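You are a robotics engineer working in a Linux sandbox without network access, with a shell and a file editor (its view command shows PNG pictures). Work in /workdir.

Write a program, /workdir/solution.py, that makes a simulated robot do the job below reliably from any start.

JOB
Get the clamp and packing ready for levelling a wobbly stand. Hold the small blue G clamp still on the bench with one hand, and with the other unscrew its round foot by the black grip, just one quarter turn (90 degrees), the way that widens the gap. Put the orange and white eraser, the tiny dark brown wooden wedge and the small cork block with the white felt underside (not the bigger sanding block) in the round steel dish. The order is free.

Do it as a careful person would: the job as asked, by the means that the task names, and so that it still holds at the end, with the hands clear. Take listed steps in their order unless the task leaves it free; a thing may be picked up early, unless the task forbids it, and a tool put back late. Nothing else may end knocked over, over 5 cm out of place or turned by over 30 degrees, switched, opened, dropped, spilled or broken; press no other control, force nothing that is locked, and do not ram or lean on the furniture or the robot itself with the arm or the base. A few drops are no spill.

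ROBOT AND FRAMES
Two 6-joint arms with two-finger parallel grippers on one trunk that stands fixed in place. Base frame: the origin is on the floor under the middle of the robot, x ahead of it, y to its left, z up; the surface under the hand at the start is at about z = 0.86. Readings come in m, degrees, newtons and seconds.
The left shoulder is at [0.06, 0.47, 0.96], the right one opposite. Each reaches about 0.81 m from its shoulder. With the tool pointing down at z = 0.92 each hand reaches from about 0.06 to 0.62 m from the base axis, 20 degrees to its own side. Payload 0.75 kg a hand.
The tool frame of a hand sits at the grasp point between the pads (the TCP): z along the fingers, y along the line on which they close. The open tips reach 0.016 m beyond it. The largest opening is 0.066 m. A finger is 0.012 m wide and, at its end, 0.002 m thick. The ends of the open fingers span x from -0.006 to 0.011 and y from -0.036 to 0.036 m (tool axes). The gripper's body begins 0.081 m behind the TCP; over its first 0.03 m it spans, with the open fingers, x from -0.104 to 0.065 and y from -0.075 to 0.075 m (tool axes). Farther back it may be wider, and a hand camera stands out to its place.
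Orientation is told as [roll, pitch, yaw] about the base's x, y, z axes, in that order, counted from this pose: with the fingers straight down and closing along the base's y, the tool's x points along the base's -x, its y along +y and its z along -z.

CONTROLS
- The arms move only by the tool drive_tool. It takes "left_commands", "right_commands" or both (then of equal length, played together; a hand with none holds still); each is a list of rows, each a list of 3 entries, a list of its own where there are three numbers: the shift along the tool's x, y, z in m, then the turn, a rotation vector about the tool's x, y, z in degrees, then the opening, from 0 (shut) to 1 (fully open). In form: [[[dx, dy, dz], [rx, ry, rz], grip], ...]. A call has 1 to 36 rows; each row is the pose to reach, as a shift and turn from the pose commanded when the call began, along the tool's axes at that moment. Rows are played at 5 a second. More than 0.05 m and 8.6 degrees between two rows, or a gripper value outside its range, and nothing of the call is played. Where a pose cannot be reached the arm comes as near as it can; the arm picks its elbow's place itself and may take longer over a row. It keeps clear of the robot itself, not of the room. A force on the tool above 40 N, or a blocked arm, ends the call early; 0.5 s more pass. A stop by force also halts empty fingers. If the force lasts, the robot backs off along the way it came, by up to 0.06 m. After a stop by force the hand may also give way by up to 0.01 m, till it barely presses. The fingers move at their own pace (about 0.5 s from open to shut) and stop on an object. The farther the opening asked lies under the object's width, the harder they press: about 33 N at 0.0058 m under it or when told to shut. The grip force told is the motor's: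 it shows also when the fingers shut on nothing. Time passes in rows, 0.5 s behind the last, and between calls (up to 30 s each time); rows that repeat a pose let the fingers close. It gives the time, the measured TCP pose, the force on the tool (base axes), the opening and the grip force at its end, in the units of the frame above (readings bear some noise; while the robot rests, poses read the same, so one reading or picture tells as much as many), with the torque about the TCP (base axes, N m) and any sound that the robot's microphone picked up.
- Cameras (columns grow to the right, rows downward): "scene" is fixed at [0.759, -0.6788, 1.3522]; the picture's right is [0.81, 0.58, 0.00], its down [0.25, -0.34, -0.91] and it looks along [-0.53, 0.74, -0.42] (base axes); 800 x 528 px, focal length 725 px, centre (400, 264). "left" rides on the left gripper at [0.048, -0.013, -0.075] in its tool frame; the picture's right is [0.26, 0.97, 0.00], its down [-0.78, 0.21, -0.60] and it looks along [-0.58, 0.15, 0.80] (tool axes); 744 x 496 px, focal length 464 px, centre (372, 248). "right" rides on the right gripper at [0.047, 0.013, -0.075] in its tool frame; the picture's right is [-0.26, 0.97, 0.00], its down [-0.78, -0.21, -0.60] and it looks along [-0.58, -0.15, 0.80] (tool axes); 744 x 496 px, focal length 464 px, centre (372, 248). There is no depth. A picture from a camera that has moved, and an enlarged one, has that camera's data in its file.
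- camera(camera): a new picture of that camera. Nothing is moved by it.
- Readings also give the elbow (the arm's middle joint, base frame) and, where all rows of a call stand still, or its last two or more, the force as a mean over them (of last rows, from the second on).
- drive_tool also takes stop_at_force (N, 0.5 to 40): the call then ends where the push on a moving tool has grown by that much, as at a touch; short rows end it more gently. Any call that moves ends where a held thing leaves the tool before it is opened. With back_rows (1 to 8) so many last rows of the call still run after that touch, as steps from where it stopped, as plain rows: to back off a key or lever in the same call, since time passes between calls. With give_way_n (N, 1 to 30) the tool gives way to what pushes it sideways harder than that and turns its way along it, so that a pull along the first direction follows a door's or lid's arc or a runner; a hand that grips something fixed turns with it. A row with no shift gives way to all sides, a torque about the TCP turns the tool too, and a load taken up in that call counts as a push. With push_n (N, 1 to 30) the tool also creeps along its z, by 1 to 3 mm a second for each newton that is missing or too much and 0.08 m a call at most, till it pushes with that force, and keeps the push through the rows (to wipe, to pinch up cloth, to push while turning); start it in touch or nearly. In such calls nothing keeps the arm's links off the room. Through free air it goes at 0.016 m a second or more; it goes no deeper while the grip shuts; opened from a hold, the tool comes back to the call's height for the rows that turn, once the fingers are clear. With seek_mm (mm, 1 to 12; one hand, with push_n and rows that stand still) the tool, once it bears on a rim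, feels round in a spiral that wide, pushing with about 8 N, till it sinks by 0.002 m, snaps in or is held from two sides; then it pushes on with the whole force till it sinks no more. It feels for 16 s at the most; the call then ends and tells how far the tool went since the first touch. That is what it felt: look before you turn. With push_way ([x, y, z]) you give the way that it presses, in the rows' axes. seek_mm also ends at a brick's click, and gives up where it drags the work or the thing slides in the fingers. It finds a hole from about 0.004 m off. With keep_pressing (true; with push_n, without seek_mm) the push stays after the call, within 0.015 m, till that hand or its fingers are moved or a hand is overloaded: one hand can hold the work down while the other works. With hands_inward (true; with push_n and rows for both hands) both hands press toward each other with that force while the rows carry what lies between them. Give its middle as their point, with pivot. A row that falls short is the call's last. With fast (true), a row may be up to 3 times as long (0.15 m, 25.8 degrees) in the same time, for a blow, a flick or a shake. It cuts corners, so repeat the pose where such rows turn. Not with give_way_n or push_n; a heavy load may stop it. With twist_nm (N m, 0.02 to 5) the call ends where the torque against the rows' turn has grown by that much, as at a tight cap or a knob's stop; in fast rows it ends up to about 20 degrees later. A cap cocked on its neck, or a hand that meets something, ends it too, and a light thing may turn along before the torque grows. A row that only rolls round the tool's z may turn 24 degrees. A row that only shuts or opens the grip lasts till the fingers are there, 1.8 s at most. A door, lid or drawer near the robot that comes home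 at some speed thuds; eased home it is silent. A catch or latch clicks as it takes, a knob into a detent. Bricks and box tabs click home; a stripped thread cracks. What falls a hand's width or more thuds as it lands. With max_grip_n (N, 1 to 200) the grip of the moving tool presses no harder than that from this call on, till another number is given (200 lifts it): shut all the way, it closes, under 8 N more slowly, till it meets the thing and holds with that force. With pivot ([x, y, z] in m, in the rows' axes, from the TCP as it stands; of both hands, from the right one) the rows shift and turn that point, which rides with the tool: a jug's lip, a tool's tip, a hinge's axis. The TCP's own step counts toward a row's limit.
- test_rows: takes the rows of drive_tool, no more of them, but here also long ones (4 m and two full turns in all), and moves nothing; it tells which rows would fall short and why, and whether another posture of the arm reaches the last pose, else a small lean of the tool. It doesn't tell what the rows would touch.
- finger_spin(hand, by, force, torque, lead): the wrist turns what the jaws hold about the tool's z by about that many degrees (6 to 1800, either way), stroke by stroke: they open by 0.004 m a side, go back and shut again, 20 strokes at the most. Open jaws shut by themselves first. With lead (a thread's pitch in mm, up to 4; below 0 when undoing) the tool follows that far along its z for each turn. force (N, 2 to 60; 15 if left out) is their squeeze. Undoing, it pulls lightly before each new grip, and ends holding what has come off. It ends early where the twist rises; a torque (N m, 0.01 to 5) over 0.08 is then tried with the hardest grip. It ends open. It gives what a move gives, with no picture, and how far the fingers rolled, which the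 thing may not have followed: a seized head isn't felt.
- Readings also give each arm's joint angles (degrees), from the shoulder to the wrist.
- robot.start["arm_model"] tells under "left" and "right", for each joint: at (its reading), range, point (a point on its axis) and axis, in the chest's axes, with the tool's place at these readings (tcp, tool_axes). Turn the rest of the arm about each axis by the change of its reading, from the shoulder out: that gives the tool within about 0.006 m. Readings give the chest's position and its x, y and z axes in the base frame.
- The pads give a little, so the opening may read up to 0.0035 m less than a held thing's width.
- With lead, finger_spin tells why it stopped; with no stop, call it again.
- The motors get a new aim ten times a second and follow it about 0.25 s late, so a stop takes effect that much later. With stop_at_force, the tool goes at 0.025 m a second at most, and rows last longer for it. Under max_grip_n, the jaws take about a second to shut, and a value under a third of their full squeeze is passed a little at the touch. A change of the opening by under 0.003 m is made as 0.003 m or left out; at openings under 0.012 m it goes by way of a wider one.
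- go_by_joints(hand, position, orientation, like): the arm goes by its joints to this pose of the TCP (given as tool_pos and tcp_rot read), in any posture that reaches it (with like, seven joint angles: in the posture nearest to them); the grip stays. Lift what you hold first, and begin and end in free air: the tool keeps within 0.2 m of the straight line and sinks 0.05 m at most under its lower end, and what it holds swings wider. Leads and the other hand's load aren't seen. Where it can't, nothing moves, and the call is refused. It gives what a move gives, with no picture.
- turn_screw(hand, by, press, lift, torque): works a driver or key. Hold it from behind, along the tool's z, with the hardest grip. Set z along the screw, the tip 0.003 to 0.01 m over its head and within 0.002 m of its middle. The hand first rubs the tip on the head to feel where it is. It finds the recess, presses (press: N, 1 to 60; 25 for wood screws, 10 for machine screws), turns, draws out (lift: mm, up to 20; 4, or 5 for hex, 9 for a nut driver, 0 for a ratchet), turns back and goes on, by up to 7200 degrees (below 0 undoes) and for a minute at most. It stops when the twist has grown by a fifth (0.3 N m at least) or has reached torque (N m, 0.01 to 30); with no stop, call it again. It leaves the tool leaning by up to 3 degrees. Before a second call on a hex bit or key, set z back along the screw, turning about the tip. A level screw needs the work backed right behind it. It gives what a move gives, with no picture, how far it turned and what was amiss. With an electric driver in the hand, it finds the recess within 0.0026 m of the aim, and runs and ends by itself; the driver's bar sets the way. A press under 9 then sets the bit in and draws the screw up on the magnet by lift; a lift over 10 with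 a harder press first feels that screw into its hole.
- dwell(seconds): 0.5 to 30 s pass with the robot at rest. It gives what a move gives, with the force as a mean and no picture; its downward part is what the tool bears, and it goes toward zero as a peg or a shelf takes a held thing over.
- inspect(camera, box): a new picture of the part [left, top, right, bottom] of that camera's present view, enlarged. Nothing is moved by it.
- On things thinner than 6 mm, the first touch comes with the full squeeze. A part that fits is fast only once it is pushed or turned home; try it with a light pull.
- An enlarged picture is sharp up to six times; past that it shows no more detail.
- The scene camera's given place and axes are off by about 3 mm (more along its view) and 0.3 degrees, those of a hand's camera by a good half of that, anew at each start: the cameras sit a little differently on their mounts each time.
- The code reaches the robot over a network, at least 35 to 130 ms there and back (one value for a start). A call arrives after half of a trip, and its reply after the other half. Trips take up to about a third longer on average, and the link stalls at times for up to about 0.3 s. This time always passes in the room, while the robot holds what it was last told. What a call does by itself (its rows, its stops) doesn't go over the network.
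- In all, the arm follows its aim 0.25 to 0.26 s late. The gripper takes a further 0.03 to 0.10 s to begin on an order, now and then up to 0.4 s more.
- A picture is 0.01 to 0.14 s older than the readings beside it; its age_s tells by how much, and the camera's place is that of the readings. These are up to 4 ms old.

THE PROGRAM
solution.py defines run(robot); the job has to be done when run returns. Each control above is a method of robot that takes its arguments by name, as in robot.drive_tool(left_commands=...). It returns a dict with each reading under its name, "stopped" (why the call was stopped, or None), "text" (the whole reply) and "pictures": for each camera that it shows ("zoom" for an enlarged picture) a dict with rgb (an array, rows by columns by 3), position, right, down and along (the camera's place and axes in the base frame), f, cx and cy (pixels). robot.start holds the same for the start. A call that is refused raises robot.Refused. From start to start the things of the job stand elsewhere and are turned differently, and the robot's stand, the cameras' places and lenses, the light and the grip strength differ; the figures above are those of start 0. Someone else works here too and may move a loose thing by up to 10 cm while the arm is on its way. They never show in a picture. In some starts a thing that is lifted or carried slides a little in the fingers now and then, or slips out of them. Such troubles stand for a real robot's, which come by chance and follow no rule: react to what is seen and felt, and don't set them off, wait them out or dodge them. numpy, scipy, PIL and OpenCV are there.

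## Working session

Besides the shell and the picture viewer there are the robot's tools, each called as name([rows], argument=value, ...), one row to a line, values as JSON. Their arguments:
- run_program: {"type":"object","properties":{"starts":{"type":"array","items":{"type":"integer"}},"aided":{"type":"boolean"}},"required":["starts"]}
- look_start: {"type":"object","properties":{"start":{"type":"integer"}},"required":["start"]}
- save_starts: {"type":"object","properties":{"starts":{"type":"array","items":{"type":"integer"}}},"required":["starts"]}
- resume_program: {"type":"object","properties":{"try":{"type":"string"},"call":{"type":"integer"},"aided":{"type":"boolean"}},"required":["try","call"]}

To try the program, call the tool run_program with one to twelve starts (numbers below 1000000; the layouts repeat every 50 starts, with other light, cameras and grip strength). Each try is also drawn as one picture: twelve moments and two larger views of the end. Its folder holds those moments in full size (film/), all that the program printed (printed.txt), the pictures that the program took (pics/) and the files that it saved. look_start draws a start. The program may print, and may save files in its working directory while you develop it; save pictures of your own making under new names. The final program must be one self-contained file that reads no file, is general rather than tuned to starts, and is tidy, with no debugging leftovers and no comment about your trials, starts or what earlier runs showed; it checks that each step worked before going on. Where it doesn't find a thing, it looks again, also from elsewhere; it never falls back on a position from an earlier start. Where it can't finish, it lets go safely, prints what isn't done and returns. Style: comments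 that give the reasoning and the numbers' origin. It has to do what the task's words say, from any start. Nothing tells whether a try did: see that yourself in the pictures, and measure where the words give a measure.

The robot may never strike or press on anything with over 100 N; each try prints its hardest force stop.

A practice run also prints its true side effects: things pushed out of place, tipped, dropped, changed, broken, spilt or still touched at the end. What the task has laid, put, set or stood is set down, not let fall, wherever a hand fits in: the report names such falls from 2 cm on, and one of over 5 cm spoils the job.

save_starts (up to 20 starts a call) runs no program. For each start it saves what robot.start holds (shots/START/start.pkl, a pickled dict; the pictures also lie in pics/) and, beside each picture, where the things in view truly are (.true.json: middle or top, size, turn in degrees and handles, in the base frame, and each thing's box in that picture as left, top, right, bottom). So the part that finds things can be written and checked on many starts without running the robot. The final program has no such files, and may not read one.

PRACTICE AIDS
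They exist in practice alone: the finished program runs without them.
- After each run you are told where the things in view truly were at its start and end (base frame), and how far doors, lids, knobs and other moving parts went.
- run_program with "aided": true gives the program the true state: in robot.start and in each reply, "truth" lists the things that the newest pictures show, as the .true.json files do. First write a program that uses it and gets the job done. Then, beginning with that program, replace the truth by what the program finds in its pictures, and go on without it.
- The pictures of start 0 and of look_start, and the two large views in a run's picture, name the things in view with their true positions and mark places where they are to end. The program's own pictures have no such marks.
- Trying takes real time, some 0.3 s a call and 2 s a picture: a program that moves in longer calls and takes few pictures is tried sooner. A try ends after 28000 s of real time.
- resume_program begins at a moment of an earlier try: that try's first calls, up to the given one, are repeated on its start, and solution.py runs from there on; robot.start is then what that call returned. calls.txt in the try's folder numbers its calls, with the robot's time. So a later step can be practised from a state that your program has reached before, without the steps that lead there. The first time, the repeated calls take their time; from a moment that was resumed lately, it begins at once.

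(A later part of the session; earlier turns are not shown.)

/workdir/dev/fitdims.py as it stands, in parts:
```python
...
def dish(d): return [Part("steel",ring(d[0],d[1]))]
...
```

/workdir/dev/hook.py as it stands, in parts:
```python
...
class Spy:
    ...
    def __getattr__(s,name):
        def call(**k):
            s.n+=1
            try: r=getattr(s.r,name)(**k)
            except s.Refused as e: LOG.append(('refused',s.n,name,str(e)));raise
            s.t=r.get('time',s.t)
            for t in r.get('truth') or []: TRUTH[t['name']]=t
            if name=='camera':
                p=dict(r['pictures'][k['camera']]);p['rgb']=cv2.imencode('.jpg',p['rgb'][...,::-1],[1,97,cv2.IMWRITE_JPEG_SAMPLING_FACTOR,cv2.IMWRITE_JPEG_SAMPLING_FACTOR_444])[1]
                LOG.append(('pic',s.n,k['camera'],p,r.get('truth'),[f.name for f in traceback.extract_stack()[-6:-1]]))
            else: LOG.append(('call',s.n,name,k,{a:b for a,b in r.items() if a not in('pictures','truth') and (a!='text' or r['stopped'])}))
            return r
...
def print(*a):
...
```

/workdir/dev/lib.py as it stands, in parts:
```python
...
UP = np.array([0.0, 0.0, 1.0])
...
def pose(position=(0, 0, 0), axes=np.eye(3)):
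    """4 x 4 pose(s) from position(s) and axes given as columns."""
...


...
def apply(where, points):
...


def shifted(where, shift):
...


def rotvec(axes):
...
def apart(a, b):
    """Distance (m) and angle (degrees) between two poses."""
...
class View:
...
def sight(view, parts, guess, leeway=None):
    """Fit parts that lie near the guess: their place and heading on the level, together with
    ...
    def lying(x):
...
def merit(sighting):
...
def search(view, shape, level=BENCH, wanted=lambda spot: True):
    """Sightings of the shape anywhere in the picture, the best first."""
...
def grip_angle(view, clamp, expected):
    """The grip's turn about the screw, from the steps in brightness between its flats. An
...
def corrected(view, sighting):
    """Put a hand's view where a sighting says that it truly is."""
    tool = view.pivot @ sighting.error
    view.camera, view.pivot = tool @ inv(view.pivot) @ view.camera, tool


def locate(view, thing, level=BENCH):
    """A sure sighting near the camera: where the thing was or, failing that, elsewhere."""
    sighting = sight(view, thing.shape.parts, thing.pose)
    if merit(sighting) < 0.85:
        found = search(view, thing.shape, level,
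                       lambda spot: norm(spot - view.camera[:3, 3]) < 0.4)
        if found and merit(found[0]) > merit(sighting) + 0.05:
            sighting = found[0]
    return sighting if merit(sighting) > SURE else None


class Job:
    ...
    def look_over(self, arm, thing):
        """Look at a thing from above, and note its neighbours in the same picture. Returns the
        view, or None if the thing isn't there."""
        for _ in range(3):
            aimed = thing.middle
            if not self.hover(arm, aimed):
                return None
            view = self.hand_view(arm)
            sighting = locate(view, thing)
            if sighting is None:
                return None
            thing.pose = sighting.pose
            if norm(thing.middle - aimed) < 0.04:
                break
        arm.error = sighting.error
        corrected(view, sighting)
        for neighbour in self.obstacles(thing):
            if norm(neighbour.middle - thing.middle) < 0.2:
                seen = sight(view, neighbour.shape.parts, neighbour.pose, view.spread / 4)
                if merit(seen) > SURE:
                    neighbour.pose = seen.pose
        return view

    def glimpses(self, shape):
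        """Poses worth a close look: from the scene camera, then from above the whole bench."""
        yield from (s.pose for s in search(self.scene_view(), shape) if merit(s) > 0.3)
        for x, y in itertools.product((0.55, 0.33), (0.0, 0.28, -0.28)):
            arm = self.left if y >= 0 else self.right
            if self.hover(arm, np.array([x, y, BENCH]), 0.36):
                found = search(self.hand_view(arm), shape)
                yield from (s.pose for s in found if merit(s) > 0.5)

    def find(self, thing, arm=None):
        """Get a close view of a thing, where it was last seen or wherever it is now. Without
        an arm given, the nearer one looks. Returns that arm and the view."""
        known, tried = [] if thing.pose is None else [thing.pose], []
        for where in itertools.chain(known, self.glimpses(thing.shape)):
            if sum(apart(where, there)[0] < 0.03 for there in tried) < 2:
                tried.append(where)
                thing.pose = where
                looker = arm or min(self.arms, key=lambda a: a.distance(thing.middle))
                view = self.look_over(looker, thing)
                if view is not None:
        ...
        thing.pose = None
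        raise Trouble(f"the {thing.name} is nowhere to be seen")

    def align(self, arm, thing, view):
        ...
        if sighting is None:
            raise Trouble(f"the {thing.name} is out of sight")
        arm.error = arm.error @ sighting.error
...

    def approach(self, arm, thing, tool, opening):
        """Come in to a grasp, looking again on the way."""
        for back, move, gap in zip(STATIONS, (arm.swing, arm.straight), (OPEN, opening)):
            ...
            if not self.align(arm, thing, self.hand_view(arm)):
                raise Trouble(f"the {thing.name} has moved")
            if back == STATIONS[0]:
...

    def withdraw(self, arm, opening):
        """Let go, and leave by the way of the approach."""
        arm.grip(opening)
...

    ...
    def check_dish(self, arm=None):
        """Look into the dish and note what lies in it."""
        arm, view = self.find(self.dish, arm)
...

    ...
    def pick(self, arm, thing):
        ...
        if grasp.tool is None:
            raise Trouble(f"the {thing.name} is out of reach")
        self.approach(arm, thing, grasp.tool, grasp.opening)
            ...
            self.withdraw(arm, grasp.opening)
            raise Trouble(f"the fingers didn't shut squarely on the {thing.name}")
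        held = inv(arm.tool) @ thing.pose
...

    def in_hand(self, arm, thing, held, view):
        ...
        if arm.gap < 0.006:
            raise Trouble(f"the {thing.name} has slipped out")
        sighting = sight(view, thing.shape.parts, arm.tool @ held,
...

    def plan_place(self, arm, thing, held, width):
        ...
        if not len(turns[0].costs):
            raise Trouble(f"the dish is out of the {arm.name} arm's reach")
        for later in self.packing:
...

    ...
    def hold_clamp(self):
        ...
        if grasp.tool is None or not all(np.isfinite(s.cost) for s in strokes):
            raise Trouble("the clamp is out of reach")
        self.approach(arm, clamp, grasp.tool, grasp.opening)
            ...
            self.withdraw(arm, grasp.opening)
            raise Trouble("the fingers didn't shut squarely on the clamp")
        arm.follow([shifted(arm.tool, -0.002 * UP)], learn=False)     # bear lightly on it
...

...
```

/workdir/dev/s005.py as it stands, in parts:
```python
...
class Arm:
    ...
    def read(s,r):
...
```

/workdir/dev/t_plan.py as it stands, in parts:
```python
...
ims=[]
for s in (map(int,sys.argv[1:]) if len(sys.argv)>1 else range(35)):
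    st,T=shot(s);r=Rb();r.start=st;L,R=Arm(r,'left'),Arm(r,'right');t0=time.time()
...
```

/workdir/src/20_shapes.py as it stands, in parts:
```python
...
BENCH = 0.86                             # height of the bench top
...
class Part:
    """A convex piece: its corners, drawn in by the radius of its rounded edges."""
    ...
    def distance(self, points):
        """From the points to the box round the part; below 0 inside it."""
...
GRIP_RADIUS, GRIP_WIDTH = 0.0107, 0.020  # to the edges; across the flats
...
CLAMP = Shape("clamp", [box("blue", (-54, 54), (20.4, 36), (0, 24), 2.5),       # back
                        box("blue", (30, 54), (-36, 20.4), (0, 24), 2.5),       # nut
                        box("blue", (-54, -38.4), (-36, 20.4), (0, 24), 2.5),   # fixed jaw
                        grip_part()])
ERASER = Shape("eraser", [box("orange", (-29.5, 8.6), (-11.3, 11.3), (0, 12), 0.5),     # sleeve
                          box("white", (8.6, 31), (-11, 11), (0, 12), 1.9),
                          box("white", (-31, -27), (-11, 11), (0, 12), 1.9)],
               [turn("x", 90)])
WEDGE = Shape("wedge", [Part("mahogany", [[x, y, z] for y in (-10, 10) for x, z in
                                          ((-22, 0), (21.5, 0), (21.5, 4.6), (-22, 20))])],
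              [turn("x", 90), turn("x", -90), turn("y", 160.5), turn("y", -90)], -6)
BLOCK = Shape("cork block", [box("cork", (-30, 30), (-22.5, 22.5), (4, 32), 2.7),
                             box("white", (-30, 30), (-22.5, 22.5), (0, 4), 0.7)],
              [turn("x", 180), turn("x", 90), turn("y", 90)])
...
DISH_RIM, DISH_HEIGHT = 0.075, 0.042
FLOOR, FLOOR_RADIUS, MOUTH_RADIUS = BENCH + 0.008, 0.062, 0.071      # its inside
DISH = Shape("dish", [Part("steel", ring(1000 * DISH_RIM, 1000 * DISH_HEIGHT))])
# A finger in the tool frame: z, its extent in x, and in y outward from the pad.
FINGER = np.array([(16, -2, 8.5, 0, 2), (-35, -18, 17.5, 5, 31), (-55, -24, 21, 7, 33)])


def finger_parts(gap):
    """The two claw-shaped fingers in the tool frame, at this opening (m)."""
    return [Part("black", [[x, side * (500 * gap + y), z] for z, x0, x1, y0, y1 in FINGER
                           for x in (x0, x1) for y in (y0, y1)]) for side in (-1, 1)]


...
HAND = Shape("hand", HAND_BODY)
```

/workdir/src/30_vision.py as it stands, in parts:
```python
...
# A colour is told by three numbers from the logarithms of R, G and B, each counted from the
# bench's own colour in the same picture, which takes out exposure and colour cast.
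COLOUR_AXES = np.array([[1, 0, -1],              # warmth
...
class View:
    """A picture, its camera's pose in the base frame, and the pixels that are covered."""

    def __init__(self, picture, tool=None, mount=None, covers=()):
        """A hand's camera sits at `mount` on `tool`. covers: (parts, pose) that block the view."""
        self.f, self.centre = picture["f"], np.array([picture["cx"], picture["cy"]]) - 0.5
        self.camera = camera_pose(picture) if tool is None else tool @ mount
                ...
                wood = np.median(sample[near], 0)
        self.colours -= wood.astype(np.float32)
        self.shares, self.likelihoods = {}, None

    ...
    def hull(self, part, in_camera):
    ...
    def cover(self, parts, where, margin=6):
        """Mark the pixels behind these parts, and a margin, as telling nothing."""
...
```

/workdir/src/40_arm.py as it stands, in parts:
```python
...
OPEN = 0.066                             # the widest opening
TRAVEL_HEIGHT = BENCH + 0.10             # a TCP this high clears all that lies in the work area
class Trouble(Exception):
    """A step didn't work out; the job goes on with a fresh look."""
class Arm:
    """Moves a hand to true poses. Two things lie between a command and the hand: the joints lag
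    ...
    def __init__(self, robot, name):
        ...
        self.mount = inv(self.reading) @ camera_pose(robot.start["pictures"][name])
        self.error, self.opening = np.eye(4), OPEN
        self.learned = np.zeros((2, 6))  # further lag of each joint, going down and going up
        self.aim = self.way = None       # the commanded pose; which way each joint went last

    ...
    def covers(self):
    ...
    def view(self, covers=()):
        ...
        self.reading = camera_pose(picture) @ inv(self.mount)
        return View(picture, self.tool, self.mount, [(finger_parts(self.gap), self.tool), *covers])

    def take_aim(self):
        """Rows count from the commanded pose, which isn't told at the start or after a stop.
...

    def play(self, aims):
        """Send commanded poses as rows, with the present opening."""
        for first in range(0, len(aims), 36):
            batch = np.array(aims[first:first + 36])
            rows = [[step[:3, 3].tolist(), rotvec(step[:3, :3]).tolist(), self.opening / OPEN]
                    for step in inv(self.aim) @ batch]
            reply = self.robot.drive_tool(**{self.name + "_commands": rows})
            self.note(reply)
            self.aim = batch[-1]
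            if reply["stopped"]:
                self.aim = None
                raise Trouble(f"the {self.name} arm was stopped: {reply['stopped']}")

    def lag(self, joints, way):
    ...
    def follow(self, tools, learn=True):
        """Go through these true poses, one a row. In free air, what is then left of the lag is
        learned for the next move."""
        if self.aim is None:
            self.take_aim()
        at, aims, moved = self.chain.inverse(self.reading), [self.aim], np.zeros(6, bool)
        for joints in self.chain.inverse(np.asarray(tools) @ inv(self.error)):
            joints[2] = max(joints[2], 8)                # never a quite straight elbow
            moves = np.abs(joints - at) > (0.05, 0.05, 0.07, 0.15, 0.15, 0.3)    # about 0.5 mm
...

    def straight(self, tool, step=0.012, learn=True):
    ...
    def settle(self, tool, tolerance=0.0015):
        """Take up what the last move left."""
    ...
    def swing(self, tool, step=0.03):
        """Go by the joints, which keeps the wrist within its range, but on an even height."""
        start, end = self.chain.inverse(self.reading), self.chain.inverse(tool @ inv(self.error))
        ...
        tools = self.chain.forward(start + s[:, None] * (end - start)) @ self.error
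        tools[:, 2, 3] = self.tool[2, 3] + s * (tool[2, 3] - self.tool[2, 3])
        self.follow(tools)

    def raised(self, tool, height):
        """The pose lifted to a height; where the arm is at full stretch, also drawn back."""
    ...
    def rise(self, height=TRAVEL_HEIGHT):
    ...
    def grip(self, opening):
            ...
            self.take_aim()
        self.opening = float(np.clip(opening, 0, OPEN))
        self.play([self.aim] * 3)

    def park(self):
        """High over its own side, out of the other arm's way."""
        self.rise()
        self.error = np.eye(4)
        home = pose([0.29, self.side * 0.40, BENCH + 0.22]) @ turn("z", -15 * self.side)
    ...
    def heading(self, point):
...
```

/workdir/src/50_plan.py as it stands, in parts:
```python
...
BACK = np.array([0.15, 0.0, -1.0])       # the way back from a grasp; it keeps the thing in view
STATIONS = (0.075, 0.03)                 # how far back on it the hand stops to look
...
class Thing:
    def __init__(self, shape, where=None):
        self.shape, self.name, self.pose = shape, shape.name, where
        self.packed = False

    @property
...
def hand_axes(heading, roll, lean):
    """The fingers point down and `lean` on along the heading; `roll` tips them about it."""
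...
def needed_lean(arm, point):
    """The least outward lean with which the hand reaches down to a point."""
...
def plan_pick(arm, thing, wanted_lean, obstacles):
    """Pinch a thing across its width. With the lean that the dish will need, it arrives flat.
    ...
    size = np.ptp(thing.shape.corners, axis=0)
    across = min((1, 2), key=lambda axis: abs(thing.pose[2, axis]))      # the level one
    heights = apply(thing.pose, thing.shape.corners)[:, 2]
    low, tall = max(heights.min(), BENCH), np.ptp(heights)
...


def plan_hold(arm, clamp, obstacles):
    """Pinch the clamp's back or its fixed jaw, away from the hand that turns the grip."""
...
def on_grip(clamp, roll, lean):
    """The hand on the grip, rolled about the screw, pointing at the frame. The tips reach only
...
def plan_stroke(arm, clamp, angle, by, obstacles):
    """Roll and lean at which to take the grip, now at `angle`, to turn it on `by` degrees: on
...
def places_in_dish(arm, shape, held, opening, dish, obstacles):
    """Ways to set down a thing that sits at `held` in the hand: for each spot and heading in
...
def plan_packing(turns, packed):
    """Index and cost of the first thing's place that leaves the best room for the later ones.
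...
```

```bash
cd /workdir; python - <<'E'
import re
def sub(f,a,b,n=1):
    s=open(f).read();assert s.count(a)>=1,(f,a);open(f,'w').write(s.replace(a,b) if n==0 else s.replace(a,b,n))
f='src/20_shapes.py'
sub(f,"BENCH + 0.008, 0.062, 0.071 ","BENCH + 0.014, 0.062, 0.070 ")
sub(f,'''    """The two claw-shaped fingers in the tool frame, at this opening (m)."""
    return [Part("black", [[x, side * (500 * gap + y), z] for z, x0, x1, y0, y1 in FINGER
                           for x in (x0, x1) for y in (y0, y1)]) for side in (-1, 1)]
''','''    """The two claw-shaped fingers and their carriages in the tool frame, at this opening (m)."""
    return [Part("black", [[x, side * (500 * gap + y), z] for z, x0, x1, y0, y1 in sections
                           for x in (x0, x1) for y in (y0, y1)])
            for sections in (FINGER, CARRIAGE) for side in (-1, 1)]
''')
sub(f,"(-55, -24, 21, 7, 33)])\n","(-55, -24, 21, 7, 33)])\nCARRIAGE = np.array([(-44, -20, 30, 3, 40), (-64, -20, 30, 3, 40)])\n")
f='src/30_vision.py'
sub(f,'''    def __init__(self, picture, tool=None, mount=None, covers=()):
        """A hand's camera sits at `mount` on `tool`. covers: (parts, pose) that block the view."""
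''','''    def __init__(self, picture, woods, covers, tool=None, mount=None):
        """woods: the bench's colour in this camera's pictures so far. covers: (parts, pose) that
        block the view. A hand's camera sits at `mount` on `tool`."""
''')
sub(f,'''        self.colours -= wood.astype(np.float32)
''','''        woods.append(wood)               # the median outvotes views that show little bench
        self.colours -= np.median(woods, 0).astype(np.float32)
''')
sub(f,"bench's own colour in the same picture, which","bench's own colour in the same camera, which")
f='src/40_arm.py'
sub(f,"self.error, self.opening = np.eye(4), OPEN\n","self.error, self.opening, self.woods = np.eye(4), OPEN, []\n")
sub(f,'''        return View(picture, self.tool, self.mount, [(finger_parts(self.gap), self.tool), *covers])
''','''        covers = [(finger_parts(self.gap), self.tool), *covers]
        return View(picture, self.woods, covers, self.tool, self.mount)
''')
sub(f,'''    def play(self, aims):
        """Send commanded poses as rows, with the present opening."""
        for first in range(0, len(aims), 36):
            batch = np.array(aims[first:first + 36])
            rows = [[step[:3, 3].tolist(), rotvec(step[:3, :3]).tolist(), self.opening / OPEN]
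                    for step in inv(self.aim) @ batch]
            reply = self.robot.drive_tool(**{self.name + "_commands": rows})
            self.note(reply)
            self.aim = batch[-1]
            if reply["stopped"]:
                self.aim = None
                raise Trouble(f"the {self.name} arm was stopped: {reply['stopped']}")
''','''    def drive(self, steps):
        """One call: rows to these poses, counted from the commanded one."""
        rows = [[step[:3, 3].tolist(), rotvec(step[:3, :3]).tolist(), self.opening / OPEN]
                for step in steps]
        reply = self.robot.drive_tool(**{self.name + "_commands": rows})
        self.note(reply)
        if reply["stopped"]:
            self.aim = None
            raise Trouble(f"the {self.name} arm was stopped: {reply['stopped']}")

    def play(self, aims):
        for first in range(0, len(aims), 36):
            batch = np.array(aims[first:first + 36])
            self.drive(inv(self.aim) @ batch)
            self.aim = batch[-1]
''')
sub(f,'''        """Go by the joints, which keeps the wrist within its range, but on an even height."""''',
'''        """Go by the joints, which keeps the wrist within its range; rise early, sink late."""''')
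sub(f,'''        tools[:, 2, 3] = self.tool[2, 3] + s * (tool[2, 3] - self.tool[2, 3])
''','''        climb = tool[2, 3] - self.tool[2, 3]
        tools[:, 2, 3] = self.tool[2, 3] + climb * (1 - (1 - s) ** 2 if climb > 0 else s ** 2)
''')
sub(f,'''        if self.aim is None:
            self.take_aim()
        self.opening = float(np.clip(opening, 0, OPEN))
        self.play([self.aim] * 3)
''','''        self.opening = float(np.clip(opening, 0, OPEN))
        self.drive([np.eye(4)] * 3)

    def holds(self):
        """Whether something keeps the shut fingers apart; the thinnest thing is 12 mm."""
        return self.opening == 0 and self.gap > 0.004
''')
f='src/50_plan.py'
sub(f,"        self.packed = False\n","        self.packed = False              # seen in the dish\n        self.due = False                 # expected there: let go in it, or nowhere else\n")
sub(f,"    across = min((1, 2), key=lambda axis: abs(thing.pose[2, axis]))      # the level one\n","    across = 1 if abs(thing.pose[2, 1]) < 0.7 else 2             # its height, if on its side\n")
E
cat > src/60_job.py <<'E'
# -------------------------------------------------------------------------- job
SURE = 0.6                               # merit of a close sighting that can be acted on
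CARRY_HEIGHT = BENCH + DISH_HEIGHT + 0.014      # of a carried thing's underside
RELEASE = 0.007                          # how much wider than a thing the fingers open to let go
QUARTER_TURN, STROKE = 90.0, 22.5        # the hand can't roll far so near the bench
TRIES = 6                                # for each step of the job


def corrected(view, sighting):
    """Put a hand's view where a sighting says that it truly is."""
    tool = view.pivot @ sighting.error
    view.camera, view.pivot = tool @ inv(view.pivot) @ view.camera, tool


def as_seen(view, sighting):
    """A sighted thing's pose if the camera is right, so that all the error is the thing's."""
    return view.pivot @ inv(view.pivot @ sighting.error) @ sighting.pose


def station(tool, index=0):
    return tool @ pose(STATIONS[index] * BACK)


class Job:
    def __init__(self, robot):
        self.robot, self.woods = robot, []
        self.arms = self.left, self.right = Arm(robot, "left"), Arm(robot, "right")
        self.clamp, self.dish = Thing(CLAMP), Thing(DISH)
        # The low things go in first: the fingers that bring the block can then pass over them.
        self.packing = [Thing(ERASER), Thing(WEDGE), Thing(BLOCK)]
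        self.busy = self.left            # the arm that is out over the bench
        self.way_back = None             # the hand's pose and error where its load was taken up
        self.first_angle, self.angle = None, 0.0         # of the grip about the screw
        self.turned = False

    def other(self, arm):
        return self.right if arm is self.left else self.left

    def nearer(self, thing):
        return min(self.arms, key=lambda arm: arm.distance(thing.middle))

    def obstacles(self, *but):
        return [thing for thing in [self.clamp, self.dish] + self.packing
                if thing.pose is not None and not thing.packed and thing not in but]

    def in_dish(self, spot):
        return self.dish.pose is not None and norm((spot - self.dish.middle)[:2]) < MOUTH_RADIUS

    def note(self, *a, **k):
        pass

    # ---- looking
    def scene_view(self):
        picture = self.robot.camera(camera="scene")["pictures"]["scene"]
        return View(picture, self.woods, [arm.covers() for arm in self.arms])

    def hand_view(self, arm):
        return arm.view([self.other(arm).covers()])

    def search_bench(self, view, thing, reach=np.inf):
        """Sightings within this reach of the camera. The dish's mirror images are left out."""
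        return search(view, thing.shape, BENCH,
                      lambda spot: (norm(spot - view.camera[:3, 3]) < reach
                                    and (thing is self.dish or not self.in_dish(spot))))

    def locate(self, view, thing):
        """A sure sighting near the camera: where the thing was or, failing that, elsewhere."""
        sighting = sight(view, thing.shape.parts, thing.pose)
        if merit(sighting) < 0.8:
            found = self.search_bench(view, thing, 0.4)
            if found and merit(found[0]) > merit(sighting) + 0.05:
                sighting = found[0]
        if thing is self.dish:           # it is round: its heading tells nothing
            sighting = sighting._replace(pose=pose(sighting.pose[:3, 3]))
        return sighting if merit(sighting) > SURE else None

    def hover(self, arm, point, distance=0.24):
        """Bring the hand's camera over a point, as steeply as the reach allows. The point then
        shows 7 degrees above the picture's middle, clear of the fingers."""
        axes = hand_axes(arm.heading(point), 0, np.arange(-10, 46, 5.0))
        ahead = apply(arm.mount, distance * np.array([[0, -0.125, 1]]))[0]
        tools = shifted(axes, point - axes[:, :3, :3] @ ahead)
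        tools[:, 2, 3] = np.maximum(tools[:, 2, 3], TRAVEL_HEIGHT)
        slack = arm.chain.slack(tools)
        if slack.max() < 0:
            return False
        self.other(arm).park()
        arm.rise()
        self.busy, arm.error, arm.opening = arm, np.eye(4), OPEN
        arm.swing(tools[np.argmax(slack >= min(8, slack.max()))])
        return True

    def look_over(self, arm, thing):
        """Look at a thing from above, and note its neighbours in the same picture. Returns the
        view, or None if the thing isn't there."""
        for _ in range(3):
            aimed = thing.middle
            if not self.hover(arm, aimed):
                return None
            view = self.hand_view(arm)
            sighting = self.locate(view, thing)
            if sighting is None:
                return None
            thing.pose = sighting.pose
            if norm(thing.middle - aimed) < 0.04:
                break
        arm.error = sighting.error
        corrected(view, sighting)
        for neighbour in self.obstacles(thing):
            if norm(neighbour.middle - thing.middle) < 0.2:
                seen = sight(view, neighbour.shape.parts, neighbour.pose, view.spread / 4)
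                if merit(seen) > SURE:
                    neighbour.pose = pose(seen.pose[:3, 3]) if neighbour is self.dish else seen.pose
        return view

    def glimpses(self, thing):
        """Poses worth a close look: from the scene camera, then from above the whole bench."""
        for arm in self.arms:
            arm.park()
        yield from (s.pose for s in self.search_bench(self.scene_view(), thing) if merit(s) > 0.3)
        for y, x in itertools.product((0.28, 0.0, -0.28), (0.55, 0.33)):
            arm = self.left if y >= 0 else self.right
            if self.hover(arm, np.array([x, y, BENCH]), 0.36):
                found = self.search_bench(self.hand_view(arm), thing)
                yield from (s.pose for s in found if merit(s) > 0.5)

    def find(self, thing, arm=None):
        """Get a close view of a thing, where it was last seen or wherever it is now. Without
        an arm given, the nearer one looks. Returns the view."""
        known, tried = [] if thing.pose is None else [thing.pose], []
        for where in itertools.chain(known, self.glimpses(thing)):
            if sum(apart(where, there)[0] < 0.03 for there in tried) < 2:
                tried.append(where)
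                thing.pose = where
                view = self.look_over(arm or self.nearer(thing), thing)
                if view is not None:
                    thing.due = False
                    return view
        thing.pose, thing.due = None, True
        raise Trouble(f"the {thing.name} is nowhere to be seen")

    def align(self, arm, thing):
        """Correct the hand's error by a look at a thing. Returns the view."""
        view = self.hand_view(arm)
        sighting = self.locate(view, thing)
        if sighting is None:
            raise Trouble(f"the {thing.name} is out of sight")
        shift, angle = apart(sighting.pose, thing.pose)
        if shift > 0.02 or angle > 10:   # more than the hand's error can explain
            thing.pose = sighting.pose
            raise Trouble(f"the {thing.name} has moved")
        # The rest is put down to the hand, so that the thing keeps its place among the others.
        change = thing.pose @ inv(as_seen(view, sighting))
        arm.error = inv(arm.reading) @ change @ arm.tool
        view.camera, view.pivot = change @ view.camera, change @ view.pivot
        return view

    # ---- taking and letting go
    def approach(self, arm, thing, tool, opening):
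        """Come in to a grasp, looking again on the way."""
        arm.swing(station(tool))
        self.align(arm, thing)
        arm.grip(opening)
        arm.straight(station(tool, 1))
        self.align(arm, thing)
        arm.settle(station(tool, 1), 0.003)
        arm.straight(tool, 0.008)
        arm.settle(tool)

    def withdraw(self, arm):
        """Let go, and leave by the way of the approach."""
        if arm.opening == 0:
            arm.grip(arm.gap + 0.002 + RELEASE)          # the pads give by 2 mm
        arm.straight(station(arm.tool))

    def recover(self):
        """After trouble: put a load back where it came from, and get both hands clear."""
        if self.way_back is not None and self.busy.holds():
            arm, (tool, error) = self.busy, self.way_back
            self.way_back = None
            above = arm.raised(tool, tool[2, 3] + CARRY_HEIGHT - BENCH)
            arm.rise(above[2, 3] + 0.01)
            arm.error = error
            arm.swing(above, 0.02)
            arm.straight(tool, 0.008, learn=False)
        self.way_back = None
        for arm in (self.right, self.left):
            if arm.tool[2, 3] < BENCH + DISH_HEIGHT:
                if not self.in_dish(arm.tool[:3, 3]):
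                    self.withdraw(arm)
                elif arm.opening == 0:
                    arm.grip(arm.gap + RELEASE)
            arm.rise()

    # ---- packing
    def check_dish(self):
        """Look into the dish and note what lies in it."""
        view = self.find(self.dish, self.busy)
        mouth = view.hull(DISH.parts[0], inv(view.camera) @ self.dish.pose).astype(np.int32)
        view.covered |= cv2.fillConvexPoly(np.ones_like(view.covered), mouth, 0)
        for thing in reversed(self.packing):             # the tall block may hide the others
            found = search(view, thing.shape, FLOOR, self.in_dish)
            was_packed = thing.packed
            # What is due there may be half hidden or leaning; anything else needs good proof.
            thing.packed = bool(found) and merit(found[0]) > (0.25 if thing.due else 0.7)
            self.note("in dish", thing.name, merit=merit(found[0]) if found else 0, due=thing.due)
            if thing.packed:
                thing.pose, thing.due = as_seen(view, found[0]), True
                view.cover(thing.shape.parts, thing.pose, 2)
            elif was_packed or (thing.pose is not None and self.in_dish(thing.middle)):
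                thing.pose = None

    def dish_in_scene(self):
        """Where the scene camera has the dish; None if the hand hides it."""
        view = self.scene_view()
        found = [sight(view, DISH.parts, self.dish.pose)]
        if merit(found[0]) < SURE:
            found += self.search_bench(view, self.dish)
        best = max(found, key=merit)
        self.note("scene dish", merit=merit(best), visible=best.visible, at=best.pose)
        return best.pose[:3, 3] if merit(best) > 0.5 else None

    def in_hand(self, arm, thing, held):
        """The pose of a thing in the hand, where it may have slid from `held`."""
        view = self.hand_view(arm)
        if not arm.holds():
            raise Trouble(f"the {thing.name} has slipped out")
        sighting = sight(view, thing.shape.parts, arm.tool @ held,
                         (0.006, 0.004, 0.006, 0.15, 0.3, 0.3))
        seen = inv(arm.tool) @ as_seen(view, sighting)
        self.note("in hand", thing.name, merit=merit(sighting), visible=sighting.visible, change=np.round(apart(seen, held)[0]*1000,1), angle=apart(seen, held)[1])
        return seen if merit(sighting) > 0.45 else held

    def later_places(self, thing):
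        """The ways to set down the other things that are still to come."""
        turns = []
        for later in self.obstacles(thing, self.clamp, self.dish):
            arm = self.nearer(later)
            grasp = plan_pick(arm, later, needed_lean(arm, self.dish.middle), [])
            if grasp.tool is not None:
                turns.append(self.places(arm, later, inv(grasp.tool) @ later.pose, grasp.width))
        return [places for places in turns if len(places.costs)]

    def places(self, arm, thing, held, width):
        beside = self.obstacles(self.dish, *self.packing)
        return places_in_dish(arm, thing.shape, held, width + RELEASE, self.dish, beside)

    def plan_place(self, arm, thing, held, width, later, near=None):
        """The hand's pose for setting a thing down, with room left for the later ones. If it
        costs little, the pose is like `near`, for which the hand's error is known."""
        places = self.places(arm, thing, held, width)
        if not len(places.costs):
            raise Trouble(f"the dish is out of the {arm.name} arm's reach")
        if near is not None:
            places.costs[:] += [np.dot(apart(tool, near), (5, 0.01)) for tool in places.tools]
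        (best, *_), cost = plan_packing([places] + later, [t for t in self.packing if t.packed])
        self.note("place", thing.name, cost=cost, lying=places.lying[best], dish=self.dish.pose)
        return places.tools[best]

    def pick(self, arm, thing, grasp):
        """Take a thing up to the carrying height. Returns its pose in the hand."""
        self.approach(arm, thing, grasp.tool, grasp.opening)
        arm.grip(0)
        # A wedge on its side is pinched where it is thinner than its full height.
        if not 0.35 * grasp.width < arm.gap < grasp.width + 0.004:
            raise Trouble(f"the fingers didn't shut squarely on the {thing.name}")
        self.way_back, held = (arm.tool, arm.error), inv(arm.tool) @ thing.pose
        arm.straight(self.over(arm, thing, held, arm.tool))
        return self.in_hand(arm, thing, held)

    def over(self, arm, thing, held, tool):
        """The pose straight above `tool` in which the held thing clears the dish's rim."""
        lowest = apply(tool @ held, thing.shape.corners)[:, 2].min()
        return arm.raised(tool, tool[2, 3] + CARRY_HEIGHT - lowest)

    def pack(self, thing):
        self.find(thing)
        arm, error_at_thing = self.busy, self.busy.error
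        grasp = plan_pick(arm, thing, needed_lean(arm, self.dish.middle), self.obstacles(thing))
        if grasp.tool is None:
            raise Trouble(f"the {thing.name} is out of reach")
        # A load hides the dish from the hand's camera. So the empty hand first measures its error
        # over the dish, and the scene camera tells whether the dish is moved after that.
        later = self.later_places(thing)
        tool = self.plan_place(arm, thing, inv(grasp.tool) @ thing.pose, grasp.width, later)
        arm.swing(arm.raised(station(tool), TRAVEL_HEIGHT - 0.01))
        self.align(arm, self.dish)
        error_at_dish, before = arm.error, self.dish_in_scene()

        arm.error = error_at_thing
        held = self.pick(arm, thing, grasp)
        arm.rise(self.over(arm, thing, held, arm.tool)[2, 3] + 0.005)
        arm.error = error_at_dish
        arm.swing(self.over(arm, thing, held, tool), 0.02)
        now = self.dish_in_scene()
        if before is not None and now is not None and norm(now - before) > 0.008:
            raise Trouble("the dish has moved")
        held = self.in_hand(arm, thing, held)
        tool = self.plan_place(arm, thing, held, grasp.width, later, tool)
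        above = self.over(arm, thing, held, tool)
        arm.swing(above, 0.01)
        arm.straight(shifted(tool, -0.002 * UP), 0.008, learn=False)     # 2 mm on, so it touches
        if arm.tool[2, 3] > tool[2, 3] + 0.010:
            raise Trouble(f"the {thing.name} has met something on its way down")
        self.note("down", thing.name, at=arm.tool @ held)
        arm.grip(grasp.width + RELEASE)
        self.way_back, thing.due = None, True
        arm.straight(above)

    # ---- the screw
    def hold_clamp(self):
        """Hold the clamp with the left hand. Returns the first stroke for the right."""
        arm, clamp = self.left, self.clamp
        self.find(clamp, arm)
        others = self.obstacles(clamp)
        strokes = [plan_stroke(self.right, clamp, angle, STROKE, others) for angle in (0, STROKE)]
        grasp = plan_hold(arm, clamp, others + [Thing(HAND, at) for s in strokes for at in s.sweep])
        if grasp.tool is None or not all(np.isfinite(s.cost) for s in strokes):
            raise Trouble("the clamp is out of reach")
        self.approach(arm, clamp, grasp.tool, grasp.opening)
        arm.grip(0)
        if abs(arm.gap - grasp.width) > 0.005:
            raise Trouble("the fingers didn't shut squarely on the clamp")
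        arm.follow([shifted(arm.tool, -0.002 * UP)], learn=False)        # bear lightly on it
        return strokes[0]

    def read_grip(self):
        """Correct the grip's angle, as it was reckoned from the strokes, by a look at it."""
        angle = grip_angle(self.align(self.right, self.clamp), self.clamp.pose, self.angle)
        self.note("grip", expected=self.angle, angle=angle)
        if angle is not None:
            self.angle = angle

    def unscrew(self):
        """Turn the grip in strokes, like a person with finger and thumb."""
        arm, clamp = self.right, self.clamp
        stroke = self.hold_clamp()
        others = self.obstacles(clamp) + [Thing(HAND, self.left.tool)]
        arm.opening = OPEN
        arm.swing(arm.raised(station(stroke.sweep[0]), TRAVEL_HEIGHT + 0.03))
        arm.straight(station(stroke.sweep[0]))
        self.read_grip()
        if self.first_angle is None:
            self.first_angle = self.angle
        for _ in range(10):
            left = self.first_angle + QUARTER_TURN - self.angle
            if abs(left) < 3:
                self.turned = True
                break
            by = left / np.ceil(abs(left) / (STROKE + 3))
            stroke = plan_stroke(arm, clamp, self.angle, by, others)
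            self.note("stroke", by=by, roll=stroke.roll, lean=stroke.lean, cost=stroke.cost)
            self.approach(arm, clamp, stroke.sweep[0], GRIP_WIDTH + 0.011)
            arm.grip(0)
            if abs(arm.gap - GRIP_WIDTH) > 0.004:
                raise Trouble("the fingers didn't shut squarely on the grip")
            self.angle += by / 2         # the best guess, should the stroke be cut short
            arm.follow(on_grip(clamp, stroke.roll + np.linspace(0, by, 9)[1:], stroke.lean), False)
            self.angle += by / 2
            self.withdraw(arm)
            arm.grip(OPEN)
            self.read_grip()
        arm.park()
        self.withdraw(self.left)

    # ---- the whole
    def attempt(self, step, *things):
        """Do a step. After trouble, get the hands clear and return False."""
        steps = [lambda: step(*things)] + [self.recover] * 3
        for count, action in enumerate(steps):
            try:
                action()
                return count == 0
            except (Trouble, self.robot.Refused) as trouble:
                print(trouble)
        return False

    def run(self):
        view = View(self.robot.start["pictures"]["scene"], self.woods,
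                    [arm.covers() for arm in self.arms])
        for thing in [self.dish, self.clamp] + self.packing:
            found = self.search_bench(view, thing)
            thing.pose = found[0].pose if found and merit(found[0]) > 0.3 else None
        tries = collections.Counter()
        while True:
            while tries[self.dish] < TRIES and not self.attempt(self.check_dish):
                tries[self.dish] += 1
            todo = [thing for thing in self.packing if not thing.packed]
            todo += [] if self.turned else [self.clamp]
            left = [thing for thing in todo if tries[thing] < TRIES
                    and (thing is self.clamp or tries[self.dish] < TRIES)]
            if not left:
                break
            # A step that has failed three times waits: another one may clear its way.
            thing = min(left, key=lambda t: tries[t] // 3)
            tries[thing] += 1
            if thing is self.clamp:
                self.attempt(self.unscrew)
            else:
                self.attempt(self.pack, thing)
        for arm in self.arms:
            self.attempt(arm.park)
        for thing in todo:
            print("Not done:", "the quarter turn" if thing is self.clamp
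                  else f"the {thing.name} isn't seen in the dish")


def run(robot):
    Job(robot).run()
E
python dev/build.py dev/hook.py; python -c "import solution"; sed -i 's/^for s in (map/for s in (map/' dev/t_plan.py; python dev/t_plan.py 0 5 8 15 18
```

```text
 0 | 0.1 tilt 35 sk 0 | 0.1 tilt 30 sk 0 | 0.0 tilt 25 sk 0 || pack 0.4 0.3 0.1 -0.1 || turn [(0.4, -7, 25), (0.3, -22, 25)] hold 0.0 tilt 20 [-46.  -5.] 4s
 5 | 0.3 tilt 35 sk 0 | 0.3 tilt 35 sk 0 | 0.0 tilt 20 sk 0 || pack 1.6 1.2 0.3 -0.1 || turn [(0.4, -7, 25), (0.3, -22, 25)] hold 0.0 tilt 20 [-46.  -5.] 4s
 8 | 0.4 tilt 35 sk 0 | 0.4 tilt 35 sk 0 | 0.0 tilt 15 sk 0 || pack 3.4 1.8 0.9 0.2 || turn [(0.4, -7, 25), (0.3, -22, 25)] hold 0.0 tilt 20 [-46.  -5.] 4s
15 | 0.3 tilt 35 sk 0 | 0.3 tilt 35 sk 0 | 0.1 tilt 40 sk 0 || pack 1.7 0.6 0.4 0.5 || turn [(0.3, 0, 25), (0.3, -22, 25)] hold 0.0 tilt 20 [-46. -20.] 4s
18 | 2.2 tilt 37 sk15 | 0.0 tilt 20 sk 0 | 0.0 tilt 35 sk 0 || pack 0.3 0.2 -0.1 0.1 || turn [(0.4, -7, 25), (0.3, -22, 25)] hold 0.0 tilt 20 [-46.  -5.] 5s
```

run_program(starts=[0,8,19], aided=true)

```text
start 0: the program ran to its end; ended at 488 s after 265 calls; force stops 0; side effects: none; picture: runs/007_start0/film.png
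truly, at the start (base frame, m): small G clamp middle [0.415, 0.012, 0.872], turned -90.0 degrees; small G clamp screw middle [0.39, -0.084, 0.872], turned to 0.0 degrees (shut -4320.0, open 2880.0); eraser middle [0.559, 0.183, 0.866], turned -162.0 degrees; steel parts dish middle [0.55, -0.026, 0.881], turned -171.0 degrees; mahogany wedge middle [0.481, 0.371, 0.87], turned 148.0 degrees; felt-faced cork rubbing block middle [0.338, -0.262, 0.876], turned -141.0 degrees; small G clamp pad middle [0.39, 0.011, 0.872], slid to 0.0 (shut -0.036, open 0.024); maple headstock veneer middle [0.595, -0.22, 0.861], turned -93.0 degrees; middle bench drawer middle [0.453, -0.2, 0.731], slid to 0.0 (shut 0.0, open 0.34)
truly, at the end (base frame, m): small G clamp middle [0.415, 0.012, 0.872], turned -90.0 degrees; small G clamp screw middle [0.39, -0.084, 0.872], turned to 0.0 degrees (shut -4320.0, open 2880.0); eraser middle [0.58, -0.012, 0.88], turned 115.0 degrees; steel parts dish middle [0.55, -0.026, 0.881], turned -171.0 degrees; mahogany wedge middle [0.542, -0.015, 0.884], turned 101.0 degrees; felt-faced cork rubbing block middle [0.333, -0.246, 0.876], turned -141.0 degrees; slotted rosewood fingerboard middle [0.31, 0.55, 0.863], turned -90.0 degrees; mahogany block middle [0.6, 0.51, 0.872], turned -116.0 degrees; caliper slider middle [0.584, -0.589, 0.867], slid to -0.0 (shut 0.0, open 0.11); cavity cover template middle [0.544, -0.65, 0.862], turned -90.0 degrees; maple headstock veneer middle [0.595, -0.22, 0.861], turned -93.0 degrees; vernier caliper middle [0.562, -0.642, 0.866], turned -106.0 degrees; black pickup bobbin middle [0.67, 0.38, 0.867], turned -74.0 degrees; maple block middle [0.595, 0.65, 0.872], turned -73.0 degrees
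truly, parts that move: small G clamp screw turns from -4320 (shut) to 2880 (open) degrees: 0 at the start, 0 to 0 on the way, 0 at the end; small G clamp pad slides from -36 (shut) to 24 (open) mm: 0 at the start, 0 to 0 on the way, 0 at the end; middle bench drawer slides from 0 (shut) to 340 (open) mm: 0 at the start, 0 to 0 on the way, 0 at the end; caliper slider slides from 0 (shut) to 110 (open) mm: -0 at the start, -0 to -0 on the way, -0 at the end; winder speed dial turns from 0 (shut) to 180 (open) degrees: 0 at the start, 0 to 0 on the way, 0 at the end; counter reset key slides from 0 (shut) to 2 (open) mm: -0 at the start, -0 to -0 on the way, -0 at the end; glue pot dial turns from 0 (shut) to 180 (open) degrees: 0 at the start, 0 to 0 on the way, 0 at the end
81 the cork block has met something on its way down
107 the cork block has met something on its way down
133 the cork block has met something on its way down
145 the clamp is out of sight
154 the clamp is out of sight
161 the clamp is out of sight
184 the cork block has met something on its way down
211 the cork block has met something on its way down
238 the cork block has met something on its way down
250 the clamp is out of sight
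256 the clamp is out of sight
262 the clamp is out of sight
265 Not done: the cork block isn't seen in the dish
265 Not done: the quarter turn
calls 265 sim 488 real 714

start 8: the program ran to its end; ended at 475 s after 277 calls; force stops 0; side effects: none; picture: runs/007_start8/film.png
truly, at the start (base frame, m): small G clamp middle [0.415, -0.038, 0.872], turned -90.0 degrees; small G clamp screw middle [0.39, -0.134, 0.872], turned to 0.0 degrees (shut -4320.0, open 2880.0); eraser middle [0.538, 0.065, 0.866], turned -83.0 degrees; steel parts dish middle [0.55, -0.088, 0.881], turned -81.0 degrees; mahogany wedge middle [0.424, 0.33, 0.87], turned -133.0 degrees; felt-faced cork rubbing block middle [0.323, -0.154, 0.876], turned -64.0 degrees; small G clamp pad middle [0.39, -0.039, 0.872], slid to 0.0 (shut -0.036, open 0.024); maple headstock veneer middle [0.595, -0.27, 0.861], turned -93.0 degrees
truly, at the end (base frame, m): small G clamp middle [0.415, -0.038, 0.872], turned -90.0 degrees; small G clamp screw middle [0.39, -0.134, 0.872], turned to 0.0 degrees (shut -4320.0, open 2880.0); eraser middle [0.583, -0.074, 0.88], turned -73.0 degrees; steel parts dish middle [0.55, -0.088, 0.881], turned -80.0 degrees; mahogany wedge middle [0.547, -0.1, 0.884], turned 156.0 degrees; felt-faced cork rubbing block middle [0.323, -0.151, 0.876], turned -65.0 degrees; slotted rosewood fingerboard middle [0.31, 0.5, 0.863], turned -90.0 degrees; maple headstock veneer middle [0.595, -0.27, 0.861], turned -93.0 degrees; small G clamp pad middle [0.39, -0.039, 0.872], slid to 0.0 (shut -0.036, open 0.024); caliper slider middle [0.584, -0.639, 0.867], slid to -0.0 (shut 0.0, open 0.11); black pickup bobbin middle [0.67, 0.33, 0.867],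 turned -74.0 degrees; cavity cover template middle [0.544, -0.7, 0.862], turned -90.0 degrees
truly, parts that move: small G clamp screw turns from -4320 (shut) to 2880 (open) degrees: 0 at the start, 0 to 0 on the way, 0 at the end; small G clamp pad slides from -36 (shut) to 24 (open) mm: 0 at the start, 0 to 0 on the way, 0 at the end; caliper slider slides from 0 (shut) to 110 (open) mm: -0 at the start, -0 to -0 on the way, -0 at the end; glue pot dial turns from 0 (shut) to 180 (open) degrees: 0 at the start, 0 to 0 on the way, 0 at the end; drill table clamp turns from 0 (shut) to 95 (open) degrees: 95 at the start, 95 to 95 on the way, 95 at the end; middle bench drawer slides from 0 (shut) to 340 (open) mm: 0 at the start, 0 to 0 on the way, 0 at the end
75 the cork block has met something on its way down
102 the cork block has met something on its way down
128 the cork block has met something on its way down
143 the clamp is out of sight
153 the clamp is out of sight
163 the clamp is out of sight
186 the cork block has met something on its way down
212 the cork block has met something on its way down
238 the cork block has met something on its way down
253 the clamp is out of sight
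263 the clamp is out of sight
273 the clamp is out of sight
277 Not done: the cork block isn't seen in the dish
277 Not done: the quarter turn
calls 277 sim 474 real 702

start 19: the program ran to its end; ended at 664 s after 361 calls; force stops 3, the hardest at 40 N; side effects: felt-faced cork rubbing block was let fall 4 cm into its place; picture: runs/007_start19/film.png
truly, at the start (base frame, m): small G clamp middle [0.459, 0.076, 0.872], turned -64.0 degrees; small G clamp screw middle [0.478, -0.021, 0.872], turned to 0.0 degrees (shut -4320.0, open 2880.0); eraser middle [0.618, 0.207, 0.866], turned 72.0 degrees; steel parts dish middle [0.6, 0.04, 0.881], turned -90.0 degrees; mahogany wedge middle [0.433, 0.228, 0.87], turned 130.0 degrees; felt-faced cork rubbing block middle [0.328, -0.154, 0.876], turned 174.0 degrees; small G clamp pad middle [0.437, 0.064, 0.872], slid to 0.0 (shut -0.036, open 0.024); middle bench drawer middle [0.503, -0.15, 0.731], slid to 0.0 (shut 0.0, open 0.34); maple headstock veneer middle [0.645, -0.17, 0.861], turned -93.0 degrees
truly, at the end (base frame, m): small G clamp middle [0.459, 0.076, 0.872], turned -64.0 degrees; small G clamp screw middle [0.478, -0.021, 0.872], turned to 0.0 degrees (shut -4320.0, open 2880.0); eraser middle [0.618, 0.207, 0.866], turned 72.0 degrees; steel parts dish middle [0.6, 0.04, 0.881], turned -90.0 degrees; mahogany wedge middle [0.589, 0.038, 0.884], turned -177.0 degrees; felt-faced cork rubbing block middle [0.576, 0.024, 0.899], turned -153.0 degrees; slotted rosewood fingerboard middle [0.36, 0.6, 0.863], turned -90.0 degrees; small G clamp pad middle [0.437, 0.064, 0.872], slid to 0.0 (shut -0.036, open 0.024); cavity cover template middle [0.594, -0.6, 0.862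], turned -90.0 degrees; caliper slider middle [0.634, -0.539, 0.867], slid to -0.0 (shut 0.0, open 0.11); vernier caliper middle [0.612, -0.592, 0.866], turned -106.0 degrees; mahogany block middle [0.65, 0.56, 0.872], turned -116.0 degrees
truly, parts that move: small G clamp screw turns from -4320 (shut) to 2880 (open) degrees: 0 at the start, 0 to 0 on the way, 0 at the end; small G clamp pad slides from -36 (shut) to 24 (open) mm: 0 at the start, 0 to 0 on the way, 0 at the end; middle bench drawer slides from 0 (shut) to 340 (open) mm: 0 at the start, 0 to 0 on the way, 0 at the end; caliper slider slides from 0 (shut) to 110 (open) mm: -0 at the start, -0 to -0 on the way, -0 at the end; drill table clamp turns from 0 (shut) to 95 (open) degrees: 95 at the start, 95 to 95 on the way, 95 at the end; drill chuck turns from 0 (shut) to 360 (open) degrees: 0 at the start, 0 to 0 on the way, 0 at the end; drill press switch turns from -28 (shut) to 28 (open) degrees: -28 at the start, -28 to -28 on the way, -28 at the end; left bench drawer slides from 0 (shut) to 340 (open) mm: 0 at the start, 0 to 0 on the way, 0 at the end
15 the eraser is out of sight
28 the eraser is out of sight
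41 the eraser is out of sight
63 the left arm was stopped: stopped in row 3 (left hand): the force on the tool passed its limit at 40 N (the readings are from after the stop); the commanded pose is now the measured one
117 the cork block has met something on its way down
119 the right arm was stopped: stopped in row 5 (right hand): the force on the tool passed its limit at 40 N (the readings are from after the stop); the commanded pose is now the measured one
121 the right arm was stopped: stopped in row 3 (right hand): the force on the tool passed its limit at 40 N (the readings are from after the stop); the commanded pose is now the measured one
155 the wedge is nowhere to be seen
178 the cork block is nowhere to be seen
188 the clamp is out of sight
195 the clamp is out of sight
204 the clamp is out of sight
217 the eraser is out of sight
230 the eraser is out of sight
243 the eraser is out of sight
273 the wedge is nowhere to be seen
300 the wedge is nowhere to be seen
327 the wedge is nowhere to be seen
337 the clamp is out of sight
347 the clamp is out of sight
357 the clamp is out of sight
361 Not done: the eraser isn't seen in the dish
361 Not done: the wedge isn't seen in the dish
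361 Not done: the quarter turn
calls 361 sim 664 real 966
```

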